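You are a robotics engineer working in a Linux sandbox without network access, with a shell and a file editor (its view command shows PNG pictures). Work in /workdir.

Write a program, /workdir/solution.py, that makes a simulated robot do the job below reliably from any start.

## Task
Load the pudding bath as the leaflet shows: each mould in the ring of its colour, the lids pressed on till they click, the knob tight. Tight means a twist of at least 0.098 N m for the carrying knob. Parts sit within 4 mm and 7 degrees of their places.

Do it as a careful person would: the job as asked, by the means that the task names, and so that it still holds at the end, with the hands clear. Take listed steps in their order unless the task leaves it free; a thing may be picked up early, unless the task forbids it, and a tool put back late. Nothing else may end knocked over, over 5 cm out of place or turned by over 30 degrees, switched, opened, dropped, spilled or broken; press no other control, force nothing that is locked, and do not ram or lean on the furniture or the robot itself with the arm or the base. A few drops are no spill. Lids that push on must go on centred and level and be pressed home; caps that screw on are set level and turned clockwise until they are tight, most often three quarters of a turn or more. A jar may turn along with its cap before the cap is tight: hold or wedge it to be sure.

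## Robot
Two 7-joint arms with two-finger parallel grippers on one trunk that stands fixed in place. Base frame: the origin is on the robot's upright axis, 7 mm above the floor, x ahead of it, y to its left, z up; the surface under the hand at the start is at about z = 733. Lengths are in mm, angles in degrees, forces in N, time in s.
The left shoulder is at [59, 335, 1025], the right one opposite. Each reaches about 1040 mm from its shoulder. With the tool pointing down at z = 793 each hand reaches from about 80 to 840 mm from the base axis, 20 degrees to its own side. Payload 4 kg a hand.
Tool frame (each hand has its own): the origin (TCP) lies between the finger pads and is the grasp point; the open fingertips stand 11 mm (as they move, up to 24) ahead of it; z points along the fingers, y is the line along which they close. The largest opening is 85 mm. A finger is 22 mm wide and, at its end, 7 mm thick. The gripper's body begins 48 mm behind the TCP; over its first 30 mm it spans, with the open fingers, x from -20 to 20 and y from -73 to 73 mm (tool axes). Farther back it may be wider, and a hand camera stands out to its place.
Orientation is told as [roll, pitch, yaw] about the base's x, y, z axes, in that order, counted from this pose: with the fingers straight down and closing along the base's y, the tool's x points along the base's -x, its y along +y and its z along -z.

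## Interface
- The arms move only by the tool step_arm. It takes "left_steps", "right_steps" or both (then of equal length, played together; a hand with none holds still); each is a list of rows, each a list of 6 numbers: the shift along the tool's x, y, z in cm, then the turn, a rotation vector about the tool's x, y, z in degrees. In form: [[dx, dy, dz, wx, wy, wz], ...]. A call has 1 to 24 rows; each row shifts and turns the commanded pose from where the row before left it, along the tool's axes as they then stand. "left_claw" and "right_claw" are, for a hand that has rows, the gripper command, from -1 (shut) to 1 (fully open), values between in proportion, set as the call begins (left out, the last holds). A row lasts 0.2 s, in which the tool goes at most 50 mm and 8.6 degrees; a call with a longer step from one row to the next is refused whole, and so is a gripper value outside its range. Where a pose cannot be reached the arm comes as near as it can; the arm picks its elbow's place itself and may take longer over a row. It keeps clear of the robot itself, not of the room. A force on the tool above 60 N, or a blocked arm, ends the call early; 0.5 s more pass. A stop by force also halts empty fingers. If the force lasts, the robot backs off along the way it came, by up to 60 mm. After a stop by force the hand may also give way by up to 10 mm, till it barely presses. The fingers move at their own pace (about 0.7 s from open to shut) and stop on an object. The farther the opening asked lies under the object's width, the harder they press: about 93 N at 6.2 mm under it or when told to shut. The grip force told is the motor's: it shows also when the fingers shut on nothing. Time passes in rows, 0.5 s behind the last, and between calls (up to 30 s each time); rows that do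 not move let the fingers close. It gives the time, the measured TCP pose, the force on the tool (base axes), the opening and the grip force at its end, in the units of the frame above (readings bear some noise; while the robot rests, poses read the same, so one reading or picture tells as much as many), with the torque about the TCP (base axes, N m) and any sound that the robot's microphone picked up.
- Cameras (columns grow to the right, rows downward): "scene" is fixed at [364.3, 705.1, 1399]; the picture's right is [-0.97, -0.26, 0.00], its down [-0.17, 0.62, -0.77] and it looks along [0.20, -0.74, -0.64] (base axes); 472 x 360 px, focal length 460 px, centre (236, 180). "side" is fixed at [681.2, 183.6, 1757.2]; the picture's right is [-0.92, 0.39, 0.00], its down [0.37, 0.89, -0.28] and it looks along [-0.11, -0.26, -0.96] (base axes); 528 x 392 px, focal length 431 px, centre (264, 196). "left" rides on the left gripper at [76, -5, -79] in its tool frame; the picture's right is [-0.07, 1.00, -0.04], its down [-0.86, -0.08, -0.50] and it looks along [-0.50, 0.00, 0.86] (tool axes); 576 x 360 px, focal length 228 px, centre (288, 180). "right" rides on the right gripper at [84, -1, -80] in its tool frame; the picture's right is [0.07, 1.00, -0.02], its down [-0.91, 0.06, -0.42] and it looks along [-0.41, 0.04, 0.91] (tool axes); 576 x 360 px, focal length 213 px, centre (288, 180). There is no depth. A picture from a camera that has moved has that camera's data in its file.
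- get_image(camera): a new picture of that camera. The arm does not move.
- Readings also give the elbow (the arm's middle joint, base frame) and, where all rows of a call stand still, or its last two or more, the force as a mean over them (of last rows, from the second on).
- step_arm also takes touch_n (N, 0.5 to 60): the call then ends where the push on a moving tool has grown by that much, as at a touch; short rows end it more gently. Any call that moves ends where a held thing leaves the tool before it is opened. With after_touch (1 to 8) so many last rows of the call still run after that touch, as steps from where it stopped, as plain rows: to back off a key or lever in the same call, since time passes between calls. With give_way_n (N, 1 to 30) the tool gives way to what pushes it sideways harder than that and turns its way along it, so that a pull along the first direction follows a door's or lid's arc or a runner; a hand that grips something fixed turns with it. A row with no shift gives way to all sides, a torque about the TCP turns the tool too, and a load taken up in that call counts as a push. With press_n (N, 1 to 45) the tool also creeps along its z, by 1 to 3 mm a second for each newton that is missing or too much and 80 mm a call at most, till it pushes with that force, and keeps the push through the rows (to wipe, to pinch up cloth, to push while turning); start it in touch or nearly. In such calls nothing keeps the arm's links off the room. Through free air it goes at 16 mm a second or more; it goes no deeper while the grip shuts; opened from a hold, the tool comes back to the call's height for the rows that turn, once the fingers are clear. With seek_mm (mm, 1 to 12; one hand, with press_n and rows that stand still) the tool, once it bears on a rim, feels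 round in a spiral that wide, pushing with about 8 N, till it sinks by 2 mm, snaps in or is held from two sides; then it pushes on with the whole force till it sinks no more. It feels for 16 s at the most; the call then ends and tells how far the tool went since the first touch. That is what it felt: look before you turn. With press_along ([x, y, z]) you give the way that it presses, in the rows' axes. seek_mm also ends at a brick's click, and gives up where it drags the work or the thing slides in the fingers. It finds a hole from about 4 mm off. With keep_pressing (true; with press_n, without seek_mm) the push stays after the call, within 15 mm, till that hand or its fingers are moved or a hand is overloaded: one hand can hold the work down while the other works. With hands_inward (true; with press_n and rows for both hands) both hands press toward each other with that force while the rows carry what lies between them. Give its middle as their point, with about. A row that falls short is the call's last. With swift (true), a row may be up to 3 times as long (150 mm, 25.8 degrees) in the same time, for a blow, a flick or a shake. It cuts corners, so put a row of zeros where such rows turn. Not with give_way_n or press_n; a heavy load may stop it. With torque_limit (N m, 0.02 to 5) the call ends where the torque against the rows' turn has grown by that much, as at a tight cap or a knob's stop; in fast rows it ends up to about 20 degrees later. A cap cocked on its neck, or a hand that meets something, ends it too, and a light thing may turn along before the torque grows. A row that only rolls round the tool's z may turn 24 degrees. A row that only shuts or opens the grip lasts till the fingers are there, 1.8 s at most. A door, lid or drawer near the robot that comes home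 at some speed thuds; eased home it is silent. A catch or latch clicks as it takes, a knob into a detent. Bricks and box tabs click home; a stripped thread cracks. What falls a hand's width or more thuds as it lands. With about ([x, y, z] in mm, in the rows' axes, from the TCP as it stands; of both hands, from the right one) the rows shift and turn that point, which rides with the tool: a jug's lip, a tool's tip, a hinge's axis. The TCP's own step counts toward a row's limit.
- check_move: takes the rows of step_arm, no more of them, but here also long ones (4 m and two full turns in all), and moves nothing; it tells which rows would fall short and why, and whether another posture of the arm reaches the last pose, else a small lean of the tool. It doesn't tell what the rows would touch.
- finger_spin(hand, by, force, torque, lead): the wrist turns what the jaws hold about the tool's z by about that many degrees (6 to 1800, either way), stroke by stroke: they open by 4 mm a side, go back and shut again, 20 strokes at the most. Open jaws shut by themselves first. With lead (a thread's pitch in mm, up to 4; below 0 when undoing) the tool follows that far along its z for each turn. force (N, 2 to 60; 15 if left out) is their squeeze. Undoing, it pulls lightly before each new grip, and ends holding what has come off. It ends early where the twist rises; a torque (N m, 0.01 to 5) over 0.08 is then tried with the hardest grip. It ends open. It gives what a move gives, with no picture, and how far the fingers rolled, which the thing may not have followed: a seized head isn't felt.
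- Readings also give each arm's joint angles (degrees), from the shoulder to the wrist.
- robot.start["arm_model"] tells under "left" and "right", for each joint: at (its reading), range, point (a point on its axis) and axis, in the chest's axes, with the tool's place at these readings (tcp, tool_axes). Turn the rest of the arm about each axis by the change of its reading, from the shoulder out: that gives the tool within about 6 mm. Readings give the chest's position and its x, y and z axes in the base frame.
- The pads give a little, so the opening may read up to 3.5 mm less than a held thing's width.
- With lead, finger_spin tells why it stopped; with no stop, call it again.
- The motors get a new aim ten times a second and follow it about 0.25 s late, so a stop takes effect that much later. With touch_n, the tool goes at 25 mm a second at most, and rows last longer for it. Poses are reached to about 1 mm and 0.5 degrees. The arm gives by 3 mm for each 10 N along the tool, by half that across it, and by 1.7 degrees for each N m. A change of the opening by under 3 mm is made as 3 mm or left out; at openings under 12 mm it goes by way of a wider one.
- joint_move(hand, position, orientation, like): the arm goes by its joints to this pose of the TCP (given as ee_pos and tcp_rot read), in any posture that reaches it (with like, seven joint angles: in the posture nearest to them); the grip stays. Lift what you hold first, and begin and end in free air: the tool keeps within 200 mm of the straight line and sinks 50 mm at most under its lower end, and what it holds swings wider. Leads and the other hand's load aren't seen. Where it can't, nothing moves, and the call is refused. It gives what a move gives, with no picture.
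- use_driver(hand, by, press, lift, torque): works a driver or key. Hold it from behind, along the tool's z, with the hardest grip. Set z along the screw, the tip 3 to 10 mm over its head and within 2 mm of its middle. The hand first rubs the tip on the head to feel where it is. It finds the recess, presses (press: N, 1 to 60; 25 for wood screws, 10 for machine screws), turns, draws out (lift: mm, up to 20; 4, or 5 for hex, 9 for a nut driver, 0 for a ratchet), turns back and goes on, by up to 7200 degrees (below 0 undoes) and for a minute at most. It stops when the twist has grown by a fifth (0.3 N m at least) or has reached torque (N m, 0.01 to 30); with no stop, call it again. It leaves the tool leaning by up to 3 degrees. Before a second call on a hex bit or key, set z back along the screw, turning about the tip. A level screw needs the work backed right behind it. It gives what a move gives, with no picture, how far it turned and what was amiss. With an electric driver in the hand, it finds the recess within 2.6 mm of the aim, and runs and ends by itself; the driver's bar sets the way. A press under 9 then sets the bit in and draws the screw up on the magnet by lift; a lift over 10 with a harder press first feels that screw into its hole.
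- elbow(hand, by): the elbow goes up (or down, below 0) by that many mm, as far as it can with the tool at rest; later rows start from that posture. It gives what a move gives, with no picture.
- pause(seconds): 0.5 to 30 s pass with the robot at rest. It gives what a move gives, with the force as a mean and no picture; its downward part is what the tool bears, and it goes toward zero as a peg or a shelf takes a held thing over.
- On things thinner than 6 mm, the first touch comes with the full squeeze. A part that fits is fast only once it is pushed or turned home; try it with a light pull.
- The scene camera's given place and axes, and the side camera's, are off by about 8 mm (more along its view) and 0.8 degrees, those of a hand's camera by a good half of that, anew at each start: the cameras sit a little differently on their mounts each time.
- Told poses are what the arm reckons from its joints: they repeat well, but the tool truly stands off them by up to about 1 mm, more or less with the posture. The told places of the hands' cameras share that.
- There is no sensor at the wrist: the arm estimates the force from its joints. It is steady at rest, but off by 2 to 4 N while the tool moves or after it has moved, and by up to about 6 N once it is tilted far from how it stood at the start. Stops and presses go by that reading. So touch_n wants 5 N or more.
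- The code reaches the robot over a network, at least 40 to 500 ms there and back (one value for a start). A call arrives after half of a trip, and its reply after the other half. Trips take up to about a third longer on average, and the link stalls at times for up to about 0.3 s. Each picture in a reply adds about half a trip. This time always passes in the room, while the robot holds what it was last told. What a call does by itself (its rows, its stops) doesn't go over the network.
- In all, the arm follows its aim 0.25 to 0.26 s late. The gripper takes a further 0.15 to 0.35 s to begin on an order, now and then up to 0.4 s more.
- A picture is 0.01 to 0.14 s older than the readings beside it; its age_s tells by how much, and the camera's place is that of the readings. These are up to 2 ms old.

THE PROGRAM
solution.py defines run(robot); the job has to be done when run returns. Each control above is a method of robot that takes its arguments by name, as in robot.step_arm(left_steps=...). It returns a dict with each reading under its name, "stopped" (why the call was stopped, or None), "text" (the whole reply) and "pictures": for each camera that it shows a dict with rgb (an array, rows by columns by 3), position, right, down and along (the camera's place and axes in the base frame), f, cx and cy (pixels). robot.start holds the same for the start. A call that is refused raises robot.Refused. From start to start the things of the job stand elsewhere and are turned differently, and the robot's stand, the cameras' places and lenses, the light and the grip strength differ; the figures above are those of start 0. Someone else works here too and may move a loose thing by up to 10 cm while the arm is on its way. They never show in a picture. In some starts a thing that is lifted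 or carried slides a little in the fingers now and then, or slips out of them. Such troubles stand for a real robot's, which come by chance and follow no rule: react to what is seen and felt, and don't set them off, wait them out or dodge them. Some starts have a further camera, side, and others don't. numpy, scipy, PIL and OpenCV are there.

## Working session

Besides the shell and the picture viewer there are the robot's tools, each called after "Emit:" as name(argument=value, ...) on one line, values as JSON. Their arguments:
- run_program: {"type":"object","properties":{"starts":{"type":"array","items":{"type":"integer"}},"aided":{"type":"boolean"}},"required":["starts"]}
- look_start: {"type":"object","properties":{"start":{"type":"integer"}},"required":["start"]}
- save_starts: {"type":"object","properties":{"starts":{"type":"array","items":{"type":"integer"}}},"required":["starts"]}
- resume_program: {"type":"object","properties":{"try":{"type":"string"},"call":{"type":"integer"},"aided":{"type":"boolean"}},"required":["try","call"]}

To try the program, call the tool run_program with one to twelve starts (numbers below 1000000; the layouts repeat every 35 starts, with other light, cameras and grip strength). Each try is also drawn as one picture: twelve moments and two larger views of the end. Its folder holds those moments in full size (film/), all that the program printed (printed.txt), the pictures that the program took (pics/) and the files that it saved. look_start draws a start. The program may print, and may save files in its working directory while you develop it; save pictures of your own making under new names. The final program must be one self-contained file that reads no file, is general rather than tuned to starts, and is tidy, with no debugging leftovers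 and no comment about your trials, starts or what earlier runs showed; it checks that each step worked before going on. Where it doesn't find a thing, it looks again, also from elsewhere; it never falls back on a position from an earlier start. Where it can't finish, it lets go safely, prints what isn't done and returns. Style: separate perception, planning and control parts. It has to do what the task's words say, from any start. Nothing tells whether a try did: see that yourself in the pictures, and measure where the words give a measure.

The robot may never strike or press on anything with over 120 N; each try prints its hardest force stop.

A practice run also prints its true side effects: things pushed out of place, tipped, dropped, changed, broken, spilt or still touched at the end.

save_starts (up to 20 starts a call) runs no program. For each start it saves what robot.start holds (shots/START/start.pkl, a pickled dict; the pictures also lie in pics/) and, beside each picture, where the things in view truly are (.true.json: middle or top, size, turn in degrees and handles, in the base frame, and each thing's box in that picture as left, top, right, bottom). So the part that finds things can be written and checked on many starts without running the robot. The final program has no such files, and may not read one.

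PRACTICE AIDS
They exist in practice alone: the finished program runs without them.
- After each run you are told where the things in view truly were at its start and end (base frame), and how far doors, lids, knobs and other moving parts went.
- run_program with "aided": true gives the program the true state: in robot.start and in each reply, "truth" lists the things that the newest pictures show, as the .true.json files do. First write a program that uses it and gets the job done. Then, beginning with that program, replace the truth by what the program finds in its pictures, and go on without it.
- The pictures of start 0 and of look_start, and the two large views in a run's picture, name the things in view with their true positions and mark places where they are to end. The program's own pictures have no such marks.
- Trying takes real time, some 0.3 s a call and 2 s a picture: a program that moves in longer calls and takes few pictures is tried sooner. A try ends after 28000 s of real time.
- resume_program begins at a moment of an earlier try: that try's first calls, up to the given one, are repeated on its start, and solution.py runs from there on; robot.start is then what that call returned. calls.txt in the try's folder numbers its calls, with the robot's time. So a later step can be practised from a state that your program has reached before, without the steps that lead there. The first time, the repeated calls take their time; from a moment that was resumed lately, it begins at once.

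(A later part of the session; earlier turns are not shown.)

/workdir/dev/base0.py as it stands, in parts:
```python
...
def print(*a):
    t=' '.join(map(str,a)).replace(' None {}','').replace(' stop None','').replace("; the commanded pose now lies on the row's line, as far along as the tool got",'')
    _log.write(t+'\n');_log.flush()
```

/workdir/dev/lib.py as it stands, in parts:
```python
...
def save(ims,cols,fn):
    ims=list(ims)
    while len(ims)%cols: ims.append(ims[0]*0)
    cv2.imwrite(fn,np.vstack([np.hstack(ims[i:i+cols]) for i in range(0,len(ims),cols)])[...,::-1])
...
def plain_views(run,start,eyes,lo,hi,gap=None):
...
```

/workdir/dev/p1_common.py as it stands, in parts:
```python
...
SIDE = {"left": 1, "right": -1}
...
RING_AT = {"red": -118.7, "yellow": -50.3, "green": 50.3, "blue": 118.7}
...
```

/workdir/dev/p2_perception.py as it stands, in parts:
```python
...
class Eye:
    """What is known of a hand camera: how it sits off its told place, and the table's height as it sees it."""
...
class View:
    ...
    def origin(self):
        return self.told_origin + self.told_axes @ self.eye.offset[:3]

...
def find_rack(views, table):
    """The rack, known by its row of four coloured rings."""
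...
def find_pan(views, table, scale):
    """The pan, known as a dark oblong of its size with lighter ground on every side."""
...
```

Emit:
run_program(starts=[317,318,319,320,321,322,323,324,161,162,163,164])

```text
start 317: the program ran to its end; ended at 1193 s after 595 calls; force stops 0; side effects: none; picture: runs/058_start317/film.png
truly, at the start (base frame, mm): black iron pan middle [594.0, 108.0, 766.0], turned -85.0 degrees; mould rack middle [752.0, 146.0, 792.0], turned -84.0 degrees; red pudding mould middle [503.0, 58.0, 770.0], turned 2.0 degrees; yellow pudding mould middle [507.0, -29.0, 770.0], turned 164.0 degrees; green pudding mould middle [371.0, 290.0, 770.0], turned -5.0 degrees; blue pudding mould middle [430.0, 195.0, 770.0], turned 115.0 degrees; mould lid middle [733.0, 375.0, 759.0], turned 93.0 degrees; mould lid middle [550.0, 362.0, 759.0], turned -67.0 degrees; mould lid middle [526.0, -186.0, 759.0], turned 106.0 degrees; mould lid middle [703.0, -110.0, 759.0], turned 53.0 degrees; carrying knob middle [859.0, -116.0, 760.0], turned -39.0 degrees; lime pick middle [648.0, -235.0, 782.0], turned -82.0 degrees; tasting spoon middle [656.0, -287.0, 795.0], turned -82.0 degrees; lime pick middle [704.0, -227.0, 782.0], turned -82.0 degrees; orange pudding pot middle [569.0, -379.0, 772.0], turned -27.0 degrees; tasting spoon middle [713.0, -279.0, 795.0], turned -82.0 degrees
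truly, at the end (base frame, mm): black iron pan middle [594.0, 108.0, 766.0], turned -87.0 degrees; mould rack middle [594.0, 107.0, 798.0], turned -87.0 degrees; red pudding mould middle [588.0, 217.0, 782.0], turned 16.0 degrees; yellow pudding mould middle [591.0, 152.0, 782.0], turned 163.0 degrees; green pudding mould middle [595.0, 60.0, 782.0], turned -34.0 degrees; blue pudding mould middle [600.0, -3.0, 782.0], turned 91.0 degrees; mould lid middle [591.0, 152.0, 812.0], turned 21.0 degrees; mould lid middle [588.0, 217.0, 812.0], turned -82.0 degrees; mould lid middle [600.0, -3.0, 812.0], turned 105.0 degrees; mould lid middle [595.0, 60.0, 812.0], turned 76.0 degrees; carrying knob middle [594.0, 107.0, 844.0], turned 89.0 degrees; orange pudding pot middle [569.0, -379.0, 772.0], turned -27.0 degrees; pink pudding pot middle [568.0, -545.0, 772.0], turned -29.0 degrees; tasting spoon middle [656.0, -287.0, 795.0], turned -82.0 degrees; lime pick middle [648.0, -235.0, 782.0], turned -82.0 degrees; tasting spoon middle [713.0, -279.0, 795.0], turned -82.0 degrees
The pudding bath is loaded.

start 318: the program ran to its end; ended at 1004 s after 454 calls; force stops 0; side effects: none; picture: runs/058_start318/film.png
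truly, at the start (base frame, mm): black iron pan middle [698.0, 3.0, 771.0], turned -90.0 degrees; mould rack middle [838.0, -49.0, 801.0], turned -79.0 degrees; red pudding mould middle [533.0, -187.0, 776.0], turned -176.0 degrees; yellow pudding mould middle [545.0, 78.0, 776.0], turned -77.0 degrees; green pudding mould middle [496.0, -105.0, 776.0], turned -21.0 degrees; blue pudding mould middle [553.0, 160.0, 776.0], turned 118.0 degrees; mould lid middle [782.0, 275.0, 763.0], turned -169.0 degrees; mould lid middle [641.0, 231.0, 763.0], turned 90.0 degrees; mould lid middle [601.0, -86.0, 763.0], turned -50.0 degrees; mould lid middle [748.0, -258.0, 763.0], turned -31.0 degrees; carrying knob middle [662.0, -289.0, 764.0], turned -116.0 degrees; lime pick middle [647.0, -376.0, 783.0], turned -80.0 degrees; tasting spoon middle [655.0, -428.0, 796.0], turned -80.0 degrees; lime pick middle [699.0, -368.0, 783.0], turned -80.0 degrees; tasting spoon middle [709.0, -419.0, 796.0], turned -80.0 degrees; lime pick middle [754.0, -358.0, 783.0], turned -80.0 degrees
truly, at the end (base frame, mm): black iron pan middle [698.0, 3.0, 771.0], turned -90.0 degrees; mould rack middle [698.0, 2.0, 807.0], turned -91.0 degrees; red pudding mould middle [698.0, 126.0, 790.0], turned -156.0 degrees; yellow pudding mould middle [697.0, 55.0, 790.0], turned -81.0 degrees; green pudding mould middle [698.0, -49.0, 790.0], turned -7.0 degrees; blue pudding mould middle [697.0, -121.0, 790.0], turned 116.0 degrees; mould lid middle [697.0, -121.0, 823.0], turned 164.0 degrees; mould lid middle [698.0, 126.0, 823.0], turned 80.0 degrees; mould lid middle [697.0, 55.0, 823.0], turned -44.0 degrees; mould lid middle [698.0, -49.0, 823.0], turned 2.0 degrees; carrying knob middle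 [698.0, 2.0, 860.0], turned 62.0 degrees; lime pick middle [647.0, -376.0, 783.0], turned -80.0 degrees; tasting spoon middle [655.0, -428.0, 796.0], turned -80.0 degrees; lime pick middle [699.0, -368.0, 783.0], turned -80.0 degrees; tasting spoon middle [709.0, -419.0, 796.0], turned -80.0 degrees; orange pudding pot middle [665.0, -551.0, 776.0], turned -107.0 degrees
The pudding bath is loaded.

start 319: the program ran to its end; ended at 989 s after 511 calls; force stops 0; side effects: none; picture: runs/058_start319/film.png
truly, at the start (base frame, mm): black iron pan middle [670.0, -91.0, 768.0], turned -91.0 degrees; mould rack middle [774.0, -56.0, 797.0], turned -90.0 degrees; red pudding mould middle [525.0, -119.0, 773.0], turned 145.0 degrees; yellow pudding mould middle [517.0, -251.0, 773.0], turned 85.0 degrees; green pudding mould middle [526.0, -30.0, 773.0], turned -1.0 degrees; blue pudding mould middle [405.0, -63.0, 773.0], turned 159.0 degrees; mould lid middle [437.0, 107.0, 761.0], turned -33.0 degrees; mould lid middle [784.0, 164.0, 761.0], turned -180.0 degrees; mould lid middle [784.0, -282.0, 761.0], turned -17.0 degrees; mould lid middle [821.0, -378.0, 761.0], turned 46.0 degrees; carrying knob middle [693.0, -350.0, 761.0], turned -6.0 degrees; lime pick middle [609.0, -438.0, 780.0], turned -86.0 degrees; tasting spoon middle [613.0, -488.0, 793.0], turned -86.0 degrees; lime pick middle [663.0, -435.0, 780.0], turned -86.0 degrees; tasting spoon middle [667.0, -485.0, 793.0], turned -86.0 degrees; lime pick middle [717.0, -432.0, 780.0], turned -86.0 degrees
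truly, at the end (base frame, mm): black iron pan middle [670.0, -91.0, 768.0], turned -91.0 degrees; mould rack middle [669.0, -91.0, 803.0], turned -91.0 degrees; red pudding mould middle [671.0, 29.0, 786.0], turned 156.0 degrees; yellow pudding mould middle [671.0, -42.0, 786.0], turned 120.0 degrees; green pudding mould middle [668.0, -143.0, 786.0], turned 6.0 degrees; blue pudding mould middle [668.0, -212.0, 786.0], turned 160.0 degrees; mould lid middle [668.0, -212.0, 818.0], turned -73.0 degrees; mould lid middle [671.0, 29.0, 818.0], turned 143.0 degrees; mould lid middle [671.0, -42.0, 818.0], turned -22.0 degrees; mould lid middle [668.0, -143.0, 818.0], turned 113.0 degrees; carrying knob middle [669.0, -91.0, 854.0], turned 63.0 degrees; lime pick middle [609.0, -438.0, 780.0], turned -86.0 degrees; tasting spoon middle [613.0, -488.0, 793.0], turned -86.0 degrees; lime pick middle [663.0, -435.0, 780.0], turned -86.0 degrees; orange pudding pot middle [567.0, -601.0, 774.0], turned -53.0 degrees; tasting spoon middle [667.0, -485.0, 793.0], turned -86.0 degrees
The pudding bath is loaded.

start 320: the program ran to its end; ended at 1273 s after 677 calls; force stops 0; side effects: none; picture: runs/058_start320/film.png
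truly, at the start (base frame, mm): black iron pan middle [683.0, 43.0, 757.0], turned -97.0 degrees; mould rack middle [789.0, 8.0, 784.0], turned -99.0 degrees; red pudding mould middle [448.0, 19.0, 762.0], turned -11.0 degrees; yellow pudding mould middle [584.0, 50.0, 762.0], turned 91.0 degrees; green pudding mould middle [672.0, -184.0, 762.0], turned 72.0 degrees; blue pudding mould middle [564.0, -159.0, 762.0], turned 28.0 degrees; mould lid middle [431.0, 199.0, 750.0], turned 1.0 degrees; mould lid middle [562.0, 207.0, 750.0], turned 75.0 degrees; mould lid middle [471.0, -73.0, 750.0], turned 139.0 degrees; mould lid middle [588.0, -234.0, 750.0], turned -109.0 degrees; carrying knob middle [590.0, -39.0, 751.0], turned -8.0 degrees; lime pick middle [587.0, -339.0, 772.0], turned -96.0 degrees; tasting spoon middle [583.0, -390.0, 785.0], turned -96.0 degrees; lime pick middle [642.0, -344.0, 772.0], turned -96.0 degrees; tasting spoon middle [638.0, -396.0, 785.0], turned -96.0 degrees; lime pick middle [697.0, -350.0, 772.0], turned -96.0 degrees
truly, at the end (base frame, mm): black iron pan middle [678.0, 72.0, 757.0], turned -97.0 degrees; mould rack middle [679.0, 74.0, 790.0], turned -97.0 degrees; red pudding mould middle [692.0, 184.0, 774.0], turned 16.0 degrees; yellow pudding mould middle [685.0, 121.0, 774.0], turned 71.0 degrees; green pudding mould middle [673.0, 27.0, 774.0], turned 84.0 degrees; blue pudding mould middle [665.0, -38.0, 774.0], turned 44.0 degrees; mould lid middle [685.0, 121.0, 804.0], turned -28.0 degrees; mould lid middle [692.0, 184.0, 804.0], turned 72.0 degrees; mould lid middle [673.0, 27.0, 804.0], turned 144.0 degrees; mould lid middle [665.0, -38.0, 804.0], turned -83.0 degrees; carrying knob middle [679.0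, 74.0, 837.0], turned -3.0 degrees; orange pudding pot middle [478.0, -504.0, 765.0], turned -115.0 degrees; tasting spoon middle [583.0, -390.0, 785.0], turned -96.0 degrees; lime pick middle [587.0, -339.0, 772.0], turned -96.0 degrees; tasting spoon middle [638.0, -396.0, 785.0], turned -96.0 degrees; lime pick middle [642.0, -344.0, 772.0], turned -96.0 degrees
Mishap: the views of the rack do not agree.
Mishap: the rack slipped out of the fingers.
The pudding bath is loaded.

start 321: the program ran to its end; ended at 1016 s after 471 calls; force stops 0; side effects: none; picture: runs/058_start321/film.png
truly, at the start (base frame, mm): black iron pan middle [641.0, 24.0, 760.0], turned -80.0 degrees; mould rack middle [757.0, 21.0, 786.0], turned -85.0 degrees; red pudding mould middle [445.0, 55.0, 764.0], turned 95.0 degrees; yellow pudding mould middle [629.0, 284.0, 764.0], turned 29.0 degrees; green pudding mould middle [493.0, -160.0, 764.0], turned -171.0 degrees; blue pudding mould middle [378.0, -68.0, 764.0], turned 70.0 degrees; mould lid middle [496.0, 169.0, 753.0], turned 94.0 degrees; mould lid middle [739.0, 217.0, 753.0], turned -153.0 degrees; mould lid middle [689.0, -205.0, 753.0], turned 146.0 degrees; mould lid middle [508.0, -90.0, 753.0], turned 34.0 degrees; carrying knob middle [529.0, 25.0, 754.0], turned 78.0 degrees; lime pick middle [573.0, -290.0, 774.0], turned -118.0 degrees; tasting spoon middle [548.0, -338.0, 787.0], turned -118.0 degrees; lime pick middle [621.0, -316.0, 774.0], turned -118.0 degrees; tasting spoon middle [596.0, -363.0, 787.0], turned -118.0 degrees; lime pick middle [669.0, -341.0, 774.0], turned -118.0 degrees
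truly, at the end (base frame, mm): black iron pan middle [641.0, 24.0, 760.0], turned -80.0 degrees; mould rack middle [640.0, 24.0, 792.0], turned -81.0 degrees; red pudding mould middle [621.0, 132.0, 776.0], turned 103.0 degrees; yellow pudding mould middle [633.0, 69.0, 776.0], turned 3.0 degrees; green pudding mould middle [648.0, -21.0, 776.0], turned -144.0 degrees; blue pudding mould middle [659.0, -84.0, 776.0], turned 80.0 degrees; mould lid middle [621.0, 132.0, 806.0], turned 92.0 degrees; mould lid middle [633.0, 69.0, 806.0], turned -129.0 degrees; mould lid middle [659.0, -84.0, 806.0], turned 158.0 degrees; mould lid middle [648.0, -21.0, 806.0], turned 61.0 degrees; carrying knob middle [640.0, 24.0, 839.0], turned 65.0 degrees; orange pudding pot middle [453.0, -502.0, 769.0], turned -74.0 degrees; tasting spoon middle [548.0, -338.0, 787.0], turned -118.0 degrees; tasting spoon middle [596.0, -363.0, 787.0], turned -118.0 degrees; lime pick middle [573.0, -290.0, 774.0], turned -118.0 degrees; lime pick middle [621.0, -316.0, 774.0], turned -118.0 degrees
The pudding bath is loaded.

start 322: the program ran to its end; ended at 975 s after 485 calls; force stops 0; side effects: none; picture: runs/058_start322/film.png
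truly, at the start (base frame, mm): black iron pan middle [677.0, 49.0, 767.0], turned -99.0 degrees; mould rack middle [813.0, 30.0, 796.0], turned -90.0 degrees; red pudding mould middle [831.0, -242.0, 772.0], turned -89.0 degrees; yellow pudding mould middle [464.0, -35.0, 772.0], turned 122.0 degrees; green pudding mould middle [509.0, 167.0, 772.0], turned -149.0 degrees; blue pudding mould middle [527.0, 65.0, 772.0], turned -90.0 degrees; mould lid middle [763.0, -190.0, 759.0], turned 116.0 degrees; mould lid middle [777.0, 270.0, 759.0], turned -150.0 degrees; mould lid middle [532.0, -241.0, 759.0], turned -5.0 degrees; mould lid middle [510.0, -115.0, 759.0], turned -128.0 degrees; carrying knob middle [545.0, 272.0, 760.0], turned 148.0 degrees; tasting spoon middle [619.0, -317.0, 794.0], turned -120.0 degrees; lime pick middle [647.0, -268.0, 781.0], turned -120.0 degrees; tasting spoon middle [668.0, -345.0, 794.0], turned -120.0 degrees; lime pick middle [694.0, -299.0, 781.0], turned -120.0 degrees; spoon caddy middle [683.0, -320.0, 756.0], turned -120.0 degrees
truly, at the end (base frame, mm): black iron pan middle [678.0, 49.0, 767.0], turned -100.0 degrees; mould rack middle [678.0, 48.0, 802.0], turned -101.0 degrees; red pudding mould middle [699.0, 167.0, 785.0], turned -24.0 degrees; yellow pudding mould middle [687.0, 98.0, 785.0], turned 119.0 degrees; green pudding mould middle [667.0, -2.0, 785.0], turned -179.0 degrees; blue pudding mould middle [656.0, -71.0, 785.0], turned -100.0 degrees; mould lid middle [667.0, -2.0, 818.0], turned 133.0 degrees; mould lid middle [699.0, 167.0, 818.0], turned -177.0 degrees; mould lid middle [656.0, -71.0, 818.0], turned -14.0 degrees; mould lid middle [687.0, 98.0, 818.0], turned -130.0 degrees; carrying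 knob middle [678.0, 48.0, 853.0], turned 114.0 degrees; orange pudding pot middle [549.0, -496.0, 773.0], turned -51.0 degrees; tasting spoon middle [619.0, -317.0, 794.0], turned -120.0 degrees; tasting spoon middle [668.0, -345.0, 794.0], turned -120.0 degrees; lime pick middle [647.0, -268.0, 781.0], turned -120.0 degrees; pink pudding pot middle [562.0, -643.0, 773.0], turned -42.0 degrees
The pudding bath is loaded.

start 323: the program ran to its end; ended at 1187 s after 514 calls; force stops 0; side effects: none; picture: runs/058_start323/film.png
truly, at the start (base frame, mm): black iron pan middle [661.0, -6.0, 761.0], turned -84.0 degrees; mould rack middle [755.0, 4.0, 788.0], turned -83.0 degrees; red pudding mould middle [535.0, -6.0, 766.0], turned -100.0 degrees; yellow pudding mould middle [417.0, 62.0, 766.0], turned 147.0 degrees; green pudding mould middle [442.0, -151.0, 766.0], turned 42.0 degrees; blue pudding mould middle [631.0, 263.0, 766.0], turned 170.0 degrees; mould lid middle [517.0, 128.0, 755.0], turned -132.0 degrees; mould lid middle [553.0, -99.0, 755.0], turned 10.0 degrees; mould lid middle [656.0, -237.0, 755.0], turned -66.0 degrees; mould lid middle [445.0, -18.0, 755.0], turned 74.0 degrees; carrying knob middle [767.0, 277.0, 755.0], turned 29.0 degrees; lime pick middle [640.0, -382.0, 775.0], turned -78.0 degrees; lime pick middle [693.0, -371.0, 775.0], turned -78.0 degrees; tasting spoon middle [651.0, -434.0, 788.0], turned -78.0 degrees; tasting spoon middle [703.0, -423.0, 788.0], turned -78.0 degrees; lime pick middle [745.0, -360.0, 775.0], turned -78.0 degrees
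truly, at the end (base frame, mm): black iron pan middle [661.0, -6.0, 761.0], turned -84.0 degrees; mould rack middle [660.0, -7.0, 793.0], turned -84.0 degrees; red pudding mould middle [648.0, 104.0, 778.0], turned -93.0 degrees; yellow pudding mould middle [657.0, 40.0, 778.0], turned 140.0 degrees; green pudding mould middle [666.0, -53.0, 778.0], turned 67.0 degrees; blue pudding mould middle [672.0, -116.0, 778.0], turned 143.0 degrees; mould lid middle [648.0, 104.0, 808.0], turned -135.0 degrees; mould lid middle [657.0, 40.0, 808.0], turned 13.0 degrees; mould lid middle [666.0, -53.0, 808.0], turned -32.0 degrees; mould lid middle [672.0, -116.0, 808.0], turned 52.0 degrees; carrying knob middle [660.0, -7.0, 840.0], turned 87.0 degrees; orange pudding pot middle [490.0, -572.0, 766.0], turned -73.0 degrees; lime pick middle [640.0, -382.0, 775.0], turned -78.0 degrees; pink pudding pot middle [539.0, -624.0, 766.0], turned -94.0 degrees; lime pick middle [693.0, -371.0, 775.0], turned -78.0 degrees; tasting spoon middle [703.0, -423.0, 788.0], turned -78.0 degrees
The pudding bath is loaded.

start 324: the program ran to its end; ended at 1190 s after 529 calls; force stops 0; side effects: none; picture: runs/058_start324/film.png
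truly, at the start (base frame, mm): black iron pan middle [622.0, -50.0, 751.0], turned -83.0 degrees; mould rack middle [732.0, 10.0, 781.0], turned 92.0 degrees; red pudding mould middle [445.0, -17.0, 756.0], turned 155.0 degrees; yellow pudding mould middle [347.0, -297.0, 756.0], turned 169.0 degrees; green pudding mould middle [447.0, 204.0, 756.0], turned -5.0 degrees; blue pudding mould middle [346.0, -6.0, 756.0], turned 84.0 degrees; mould lid middle [446.0, 98.0, 744.0], turned -144.0 degrees; mould lid middle [587.0, 226.0, 744.0], turned -56.0 degrees; mould lid middle [499.0, -195.0, 744.0], turned 178.0 degrees; mould lid middle [561.0, -315.0, 744.0], turned 176.0 degrees; carrying knob middle [855.0, -357.0, 744.0], turned 85.0 degrees; lime pick middle [558.0, -401.0, 763.0], turned -87.0 degrees; lime pick middle [613.0, -399.0, 763.0], turned -87.0 degrees; tasting spoon middle [561.0, -456.0, 776.0], turned -87.0 degrees; tasting spoon middle [615.0, -453.0, 776.0], turned -87.0 degrees; lime pick middle [665.0, -398.0, 763.0], turned -87.0 degrees
truly, at the end (base frame, mm): black iron pan middle [622.0, -50.0, 751.0], turned -83.0 degrees; mould rack middle [622.0, -51.0, 787.0], turned -83.0 degrees; red pudding mould middle [608.0, 72.0, 770.0], turned 170.0 degrees; yellow pudding mould middle [616.0, 1.0, 770.0], turned -151.0 degrees; green pudding mould middle [628.0, -102.0, 770.0], turned -3.0 degrees; blue pudding mould middle [637.0, -173.0, 770.0], turned 79.0 degrees; mould lid middle [616.0, 1.0, 803.0], turned -144.0 degrees; mould lid middle [608.0, 72.0, 803.0], turned -72.0 degrees; mould lid middle [628.0, -102.0, 803.0], turned -150.0 degrees; mould lid middle [637.0, -173.0, 803.0], turned -169.0 degrees; carrying knob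 middle [622.0, -51.0, 840.0], turned -76.0 degrees; lime pick middle [558.0, -401.0, 763.0], turned -87.0 degrees; tasting spoon middle [561.0, -456.0, 776.0], turned -87.0 degrees; lime pick middle [613.0, -399.0, 763.0], turned -87.0 degrees; tasting spoon middle [615.0, -453.0, 776.0], turned -87.0 degrees; spoon caddy middle [614.0, -425.0, 739.0], turned -87.0 degrees
The pudding bath is loaded.

start 161: the program ran to its end; ended at 1425 s after 659 calls; force stops 0; side effects: none; picture: runs/058_start161/film.png
truly, at the start (base frame, mm): black iron pan middle [595.0, 127.0, 763.0], turned -84.0 degrees; mould rack middle [730.0, 133.0, 789.0], turned -81.0 degrees; red pudding mould middle [423.0, 213.0, 768.0], turned 22.0 degrees; yellow pudding mould middle [460.0, -27.0, 768.0], turned -37.0 degrees; green pudding mould middle [423.0, 56.0, 768.0], turned 46.0 degrees; blue pudding mould middle [634.0, 328.0, 768.0], turned -156.0 degrees; mould lid middle [702.0, 354.0, 756.0], turned 137.0 degrees; mould lid middle [327.0, 189.0, 756.0], turned -112.0 degrees; mould lid middle [781.0, -88.0, 756.0], turned -97.0 degrees; mould lid middle [606.0, -142.0, 756.0], turned -46.0 degrees; carrying knob middle [392.0, -135.0, 757.0], turned 95.0 degrees; lime pick middle [510.0, -294.0, 777.0], turned -66.0 degrees; lime pick middle [559.0, -272.0, 777.0], turned -66.0 degrees; lime pick middle [608.0, -251.0, 777.0], turned -66.0 degrees; tasting spoon middle [531.0, -343.0, 790.0], turned -66.0 degrees; tasting spoon middle [580.0, -322.0, 790.0], turned -66.0 degrees
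truly, at the end (base frame, mm): black iron pan middle [594.0, 127.0, 763.0], turned -85.0 degrees; mould rack middle [593.0, 127.0, 795.0], turned -86.0 degrees; red pudding mould middle [583.0, 237.0, 780.0], turned 28.0 degrees; yellow pudding mould middle [589.0, 174.0, 780.0], turned -36.0 degrees; green pudding mould middle [597.0, 81.0, 780.0], turned 39.0 degrees; blue pudding mould middle [602.0, 18.0, 780.0], turned 143.0 degrees; mould lid middle [583.0, 237.0, 810.0], turned 123.0 degrees; mould lid middle [602.0, 18.0, 810.0], turned -115.0 degrees; mould lid middle [597.0, 81.0, 810.0], turned -121.0 degrees; mould lid middle [589.0, 174.0, 810.0], turned -44.0 degrees; carrying knob middle [593.0, 127.0, 842.0], turned 0.0 degrees; orange pudding pot middle [501.0, -429.0, 771.0], turned -63.0 degrees; lime pick middle [510.0, -294.0, 777.0], turned -66.0 degrees; tasting spoon middle [580.0, -322.0, 790.0], turned -66.0 degrees; pink pudding pot middle [536.0, -534.0, 771.0], turned -102.0 degrees; spoon caddy middle [569.0, -296.0, 753.0], turned -66.0 degrees
Mishap: the lid is not where it was.
The pudding bath is loaded.

start 162: the program ran to its end; ended at 997 s after 462 calls; force stops 0; side effects: none; picture: runs/058_start162/film.png
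truly, at the start (base frame, mm): black iron pan middle [648.0, 62.0, 756.0], turned -88.0 degrees; mould rack middle [752.0, 79.0, 783.0], turned -87.0 degrees; red pudding mould middle [361.0, 114.0, 761.0], turned 74.0 degrees; yellow pudding mould middle [553.0, 148.0, 761.0], turned -71.0 degrees; green pudding mould middle [445.0, -118.0, 761.0], turned -14.0 degrees; blue pudding mould middle [448.0, 114.0, 761.0], turned 171.0 degrees; mould lid middle [425.0, 271.0, 749.0], turned -142.0 degrees; mould lid middle [694.0, 299.0, 749.0], turned 80.0 degrees; mould lid middle [708.0, -153.0, 749.0], turned -99.0 degrees; mould lid middle [620.0, -217.0, 749.0], turned -135.0 degrees; carrying knob middle [788.0, -209.0, 750.0], turned 16.0 degrees; lime pick middle [584.0, -299.0, 771.0], turned -96.0 degrees; lime pick middle [639.0, -304.0, 771.0], turned -96.0 degrees; tasting spoon middle [580.0, -351.0, 784.0], turned -96.0 degrees; tasting spoon middle [635.0, -356.0, 784.0], turned -96.0 degrees; lime pick middle [694.0, -310.0, 771.0], turned -96.0 degrees
truly, at the end (base frame, mm): black iron pan middle [647.0, 62.0, 756.0], turned -88.0 degrees; mould rack middle [646.0, 62.0, 788.0], turned -88.0 degrees; red pudding mould middle [642.0, 174.0, 773.0], turned 86.0 degrees; yellow pudding mould middle [644.0, 109.0, 773.0], turned -93.0 degrees; green pudding mould middle [647.0, 14.0, 773.0], turned 5.0 degrees; blue pudding mould middle [650.0, -50.0, 773.0], turned 165.0 degrees; mould lid middle [650.0, -50.0, 803.0], turned -166.0 degrees; mould lid middle [642.0, 174.0, 803.0], turned 73.0 degrees; mould lid middle [644.0, 109.0, 803.0], turned -63.0 degrees; mould lid middle [647.0, 14.0, 803.0], turned -85.0 degrees; carrying knob middle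 [646.0, 62.0, 836.0], turned -30.0 degrees; orange pudding pot middle [511.0, -474.0, 764.0], turned -53.0 degrees; tasting spoon middle [580.0, -351.0, 784.0], turned -96.0 degrees; lime pick middle [584.0, -299.0, 771.0], turned -96.0 degrees; tasting spoon middle [635.0, -356.0, 784.0], turned -96.0 degrees; pink pudding pot middle [527.0, -579.0, 764.0], turned -119.0 degrees
The pudding bath is loaded.

start 163: the program ran to its end; ended at 964 s after 535 calls; force stops 0; side effects: none; picture: runs/058_start163/film.png
truly, at the start (base frame, mm): black iron pan middle [642.0, 57.0, 760.0], turned -93.0 degrees; mould rack middle [745.0, 71.0, 788.0], turned -94.0 degrees; red pudding mould middle [797.0, -209.0, 765.0], turned 138.0 degrees; yellow pudding mould middle [608.0, 335.0, 765.0], turned -33.0 degrees; green pudding mould middle [560.0, 191.0, 765.0], turned 100.0 degrees; blue pudding mould middle [545.0, 28.0, 765.0], turned 67.0 degrees; mould lid middle [454.0, 149.0, 753.0], turned -178.0 degrees; mould lid middle [435.0, 39.0, 753.0], turned 17.0 degrees; mould lid middle [470.0, -116.0, 753.0], turned 26.0 degrees; mould lid middle [563.0, -178.0, 753.0], turned -162.0 degrees; carrying knob middle [456.0, 306.0, 754.0], turned 41.0 degrees; lime pick middle [576.0, -315.0, 774.0], turned -67.0 degrees; lime pick middle [626.0, -294.0, 774.0], turned -66.0 degrees; tasting spoon middle [597.0, -362.0, 787.0], turned -67.0 degrees; lime pick middle [677.0, -271.0, 774.0], turned -67.0 degrees; tasting spoon middle [647.0, -340.0, 787.0], turned -67.0 degrees
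truly, at the end (base frame, mm): black iron pan middle [642.0, 57.0, 760.0], turned -93.0 degrees; mould rack middle [642.0, 57.0, 793.0], turned -93.0 degrees; red pudding mould middle [647.0, 172.0, 777.0], turned -164.0 degrees; yellow pudding mould middle [645.0, 105.0, 777.0], turned -86.0 degrees; green pudding mould middle [640.0, 9.0, 777.0], turned 69.0 degrees; blue pudding mould middle [636.0, -56.0, 777.0], turned 71.0 degrees; mould lid middle [647.0, 172.0, 808.0], turned -175.0 degrees; mould lid middle [645.0, 105.0, 808.0], turned 15.0 degrees; mould lid middle [636.0, -56.0, 808.0], turned 20.0 degrees; mould lid middle [640.0, 9.0, 808.0], turned -143.0 degrees; carrying knob middle [642.0, 57.0, 842.0], turned -131.0 degrees; orange pudding pot middle [469.0, -434.0, 766.0], turned -145.0 degrees; lime pick middle [576.0, -315.0, 774.0], turned -67.0 degrees; tasting spoon middle [597.0, -362.0, 787.0], turned -67.0 degrees; pink pudding pot middle [458.0, -573.0, 766.0], turned -82.0 degrees; lime pick middle [626.0, -294.0, 774.0], turned -66.0 degrees
The pudding bath is loaded.

start 164: the program ran to its end; ended at 869 s after 412 calls; force stops 0; side effects: none; picture: runs/058_start164/film.png
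truly, at the start (base frame, mm): black iron pan middle [660.0, -139.0, 755.0], turned 82.0 degrees; mould rack middle [769.0, -132.0, 783.0], turned -97.0 degrees; red pudding mould middle [525.0, -206.0, 760.0], turned -151.0 degrees; yellow pudding mould middle [690.0, 113.0, 760.0], turned 175.0 degrees; green pudding mould middle [419.0, -156.0, 760.0], turned -150.0 degrees; blue pudding mould middle [501.0, -90.0, 760.0], turned 46.0 degrees; mould lid middle [544.0, 59.0, 748.0], turned -32.0 degrees; mould lid middle [570.0, -45.0, 748.0], turned 78.0 degrees; mould lid middle [350.0, -284.0, 748.0], turned 138.0 degrees; mould lid middle [540.0, -404.0, 748.0], turned 32.0 degrees; carrying knob middle [665.0, -397.0, 749.0], turned 84.0 degrees; tasting spoon middle [550.0, -555.0, 784.0], turned -105.0 degrees; lime pick middle [566.0, -502.0, 770.0], turned -105.0 degrees; tasting spoon middle [605.0, -570.0, 784.0], turned -105.0 degrees; lime pick middle [618.0, -518.0, 770.0], turned -105.0 degrees; tasting spoon middle [661.0, -585.0, 784.0], turned -105.0 degrees
truly, at the end (base frame, mm): black iron pan middle [660.0, -139.0, 755.0], turned 82.0 degrees; mould rack middle [661.0, -139.0, 789.0], turned -98.0 degrees; red pudding mould middle [676.0, -24.0, 773.0], turned -145.0 degrees; yellow pudding mould middle [668.0, -90.0, 773.0], turned 140.0 degrees; green pudding mould middle [654.0, -187.0, 773.0], turned -146.0 degrees; blue pudding mould middle [644.0, -256.0, 773.0], turned 52.0 degrees; mould lid middle [668.0, -90.0, 804.0], turned -40.0 degrees; mould lid middle [676.0, -24.0, 804.0], turned 75.0 degrees; mould lid middle [644.0, -256.0, 804.0], turned 134.0 degrees; mould lid middle [654.0, -187.0, 804.0], turned 65.0 degrees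; carrying knob middle [661.0, -139.0, 839.0], turned 94.0 degrees; lime pick middle [566.0, -502.0, 770.0], turned -105.0 degrees; tasting spoon middle [550.0, -555.0, 784.0], turned -105.0 degrees; orange pudding pot middle [456.0, -612.0, 761.0], turned -48.0 degrees; lime pick middle [618.0, -518.0, 770.0], turned -105.0 degrees; tasting spoon middle [605.0, -570.0, 784.0], turned -105.0 degrees
The pudding bath is loaded.
```

Emit:
save_starts(starts=[320])

```text
shots/320: start.pkl, pics/000_scene.true.json, pics/000_right.true.json, pics/000_left.true.json, pics/000_side.true.json
```

```bash
cd /workdir/dev && cat > c320.py <<'E'
from lib import *
run,st='058_start320',320
eyes={k:Eye() for k in SIDE}
al=plain_views(run,st,eyes,1,260)
print([(i,v.n) for i,v in enumerate(al)][44:54])
ims=[]
for i in (4,27,46,47,48,49,50,52,53):
    v=al[i];p=find_pan([v],738.,0.94);r=find_rack([v],738.)
    print(i,v.n,'pan',p and p.foot[:2].round(),'rack',r and r.foot[:2].round())
    im=cv2.resize(v.raw.copy(),(384,240));cv2.putText(im,str(v.n),(4,16),0,.6,(255,255,0));ims.append(im)
for r in ('058_start320','058_start161','058_start164'):
    f=sorted(glob.glob(f'/workdir/runs/{r}/pics/*.png'),key=lambda f:int(os.path.basename(f).split('_')[0]))[-1]
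    im=cv2.resize(cv2.imread(f)[...,::-1].copy(),(384,240));cv2.putText(im,'end '+r[-3:],(4,16),0,.6,(255,255,0));ims.append(im)
save(ims,3,'o5.png')
D={317:([594,108,-87],[594,107],[[588,217],[591,152],[595,60],[600,-3]]),
318:([698,3,-90],[698,2],[[698,126],[697,55],[698,-49],[697,-121]]),
319:([670,-91,-91],[669,-91],[[671,29],[671,-42],[668,-143],[668,-212]]),
320:([678,72,-97],[679,74],[[692,184],[685,121],[673,27],[665,-38]]),
321:([641,24,-80],[640,24],[[621,132],[633,69],[648,-21],[659,-84]]),
322:([678,49,-100],[678,48],[[699,167],[687,98],[667,-2],[656,-71]]),
323:([661,-6,-84],[660,-7],[[648,104],[657,40],[666,-53],[672,-116]]),
324:([622,-50,-83],[622,-51],[[608,72],[616,1],[628,-102],[637,-173]]),
161:([594,127,-85],[593,127],[[583,237],[589,174],[597,81],[602,18]]),
162:([647,62,-88],[646,62],[[642,174],[644,109],[647,14],[650,-50]]),
163:([642,57,-93],[642,57],[[647,172],[645,105],[640,9],[636,-56]]),
164:([660,-139,-98],[661,-139],[[676,-24],[668,-90],[654,-187],[644,-256]])}
x=np.array(list(RING_AT.values()))
for k,(p,r,m) in D.items():
    m=np.array(m,float);s=np.linalg.norm(m[0]-m[3])/abs(x[0]-x[3]);a=np.radians(p[2])
    ideal=np.array(p[:2])+s*x[:,None]*[np.cos(a),np.sin(a)]
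    print(k,'rack %.1f'%np.hypot(r[0]-p[0],r[1]-p[1]),'moulds %.1f'%np.linalg.norm(m-ideal,axis=1).max(),end='; ')
E
python c320.py
```

```text
[(44, 121), (45, 124), (46, 128), (47, 131), (48, 143), (49, 145), (50, 147), (51, 149), (52, 151), (53, 153)]
4 17 pan [682.  42.] rack [788.   9.]
27 80 pan [681.  42.] rack [768. -44.]
46 128 pan [683.  48.] rack [769. -41.]
47 131 pan None rack None
48 143 pan None rack None
49 145 pan None rack None
50 147 pan None rack None
52 151 pan [682.  42.] rack [769. -45.]
53 153 pan None rack [770. -44.]
317 rack 1.0 moulds 2.7; 318 rack 1.0 moulds 1.1; 319 rack 1.0 moulds 2.1; 320 rack 2.2 moulds 2.3; 321 rack 1.0 moulds 1.3; 322 rack 1.0 moulds 2.2; 323 rack 1.4 moulds 1.4; 324 rack 1.0 moulds 1.1; 161 rack 1.0 moulds 1.7; 162 rack 1.0 moulds 1.7; 163 rack 0.0 moulds 1.4; 164 rack 1.0 moulds 1.5; 
```

View /workdir/dev/o5.png

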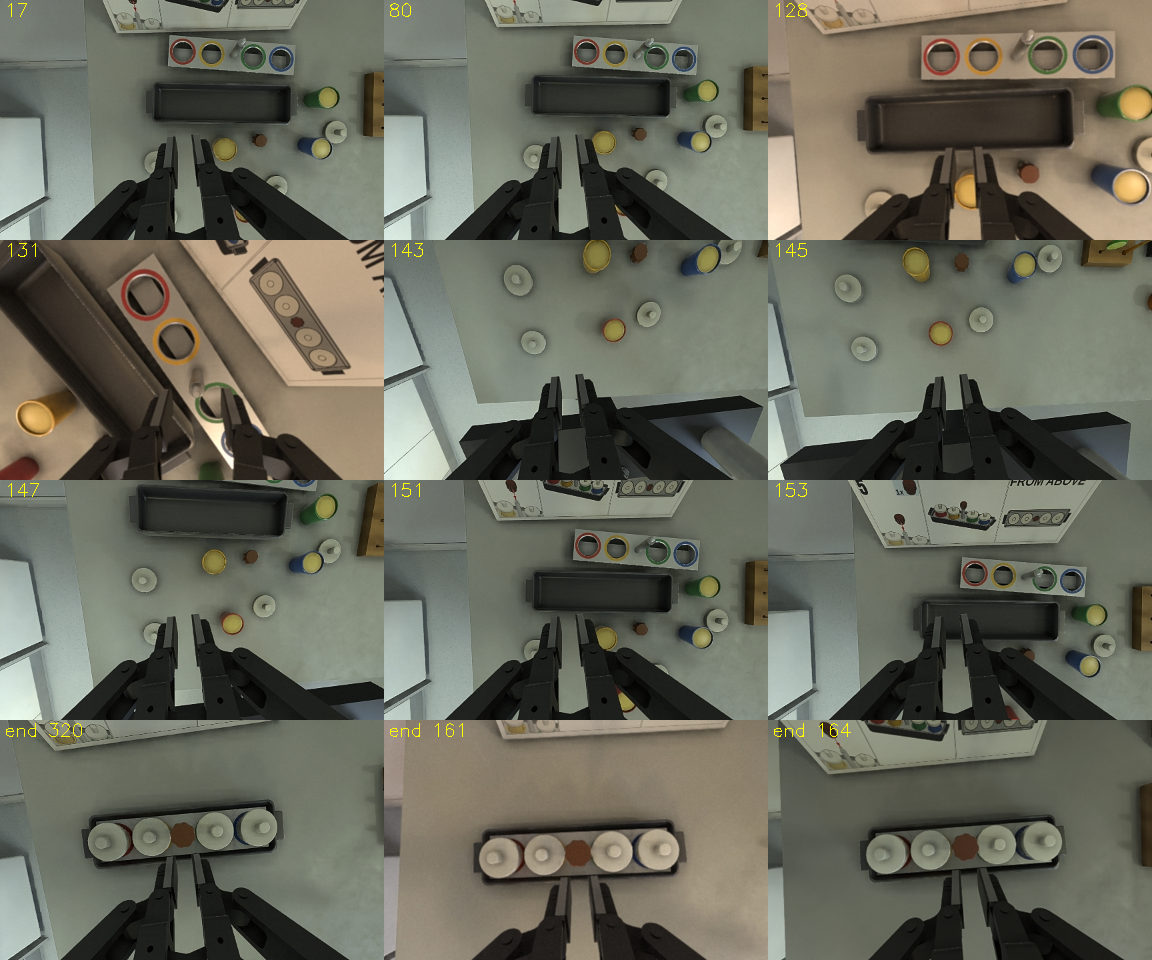

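```bash
cd /workdir/dev && cat > c321.py <<'E'
from lib import *
run,st='058_start320',320
eyes={k:Eye() for k in SIDE}
al=plain_views(run,st,eyes,175,260)
ims=[]
for v in al[1:10]:
    p=find_pan([v],738.,0.94)
    print(v.n,v.origin.round(),'pan',p and p.foot[:2].round())
    im=cv2.resize(v.raw.copy(),(384,240));cv2.putText(im,str(v.n),(4,16),0,.6,(255,255,0));ims.append(im)
save(ims,3,'o6.png')
E
python c321.py
```

```text
180 [ 685.   43. 1014.] pan [683.  48.]
183 [808.  -4. 964.] pan None
189 [717.  85. 957.] pan None
197 [ 684.   41. 1016.] pan None
200 [717. 114. 981.] pan None
211 [665. 140. 984.] pan None
213 [ 705.   86. 1000.] pan None
215 [ 698.  220. 1069.] pan None
217 [676.  65. 988.] pan None
```

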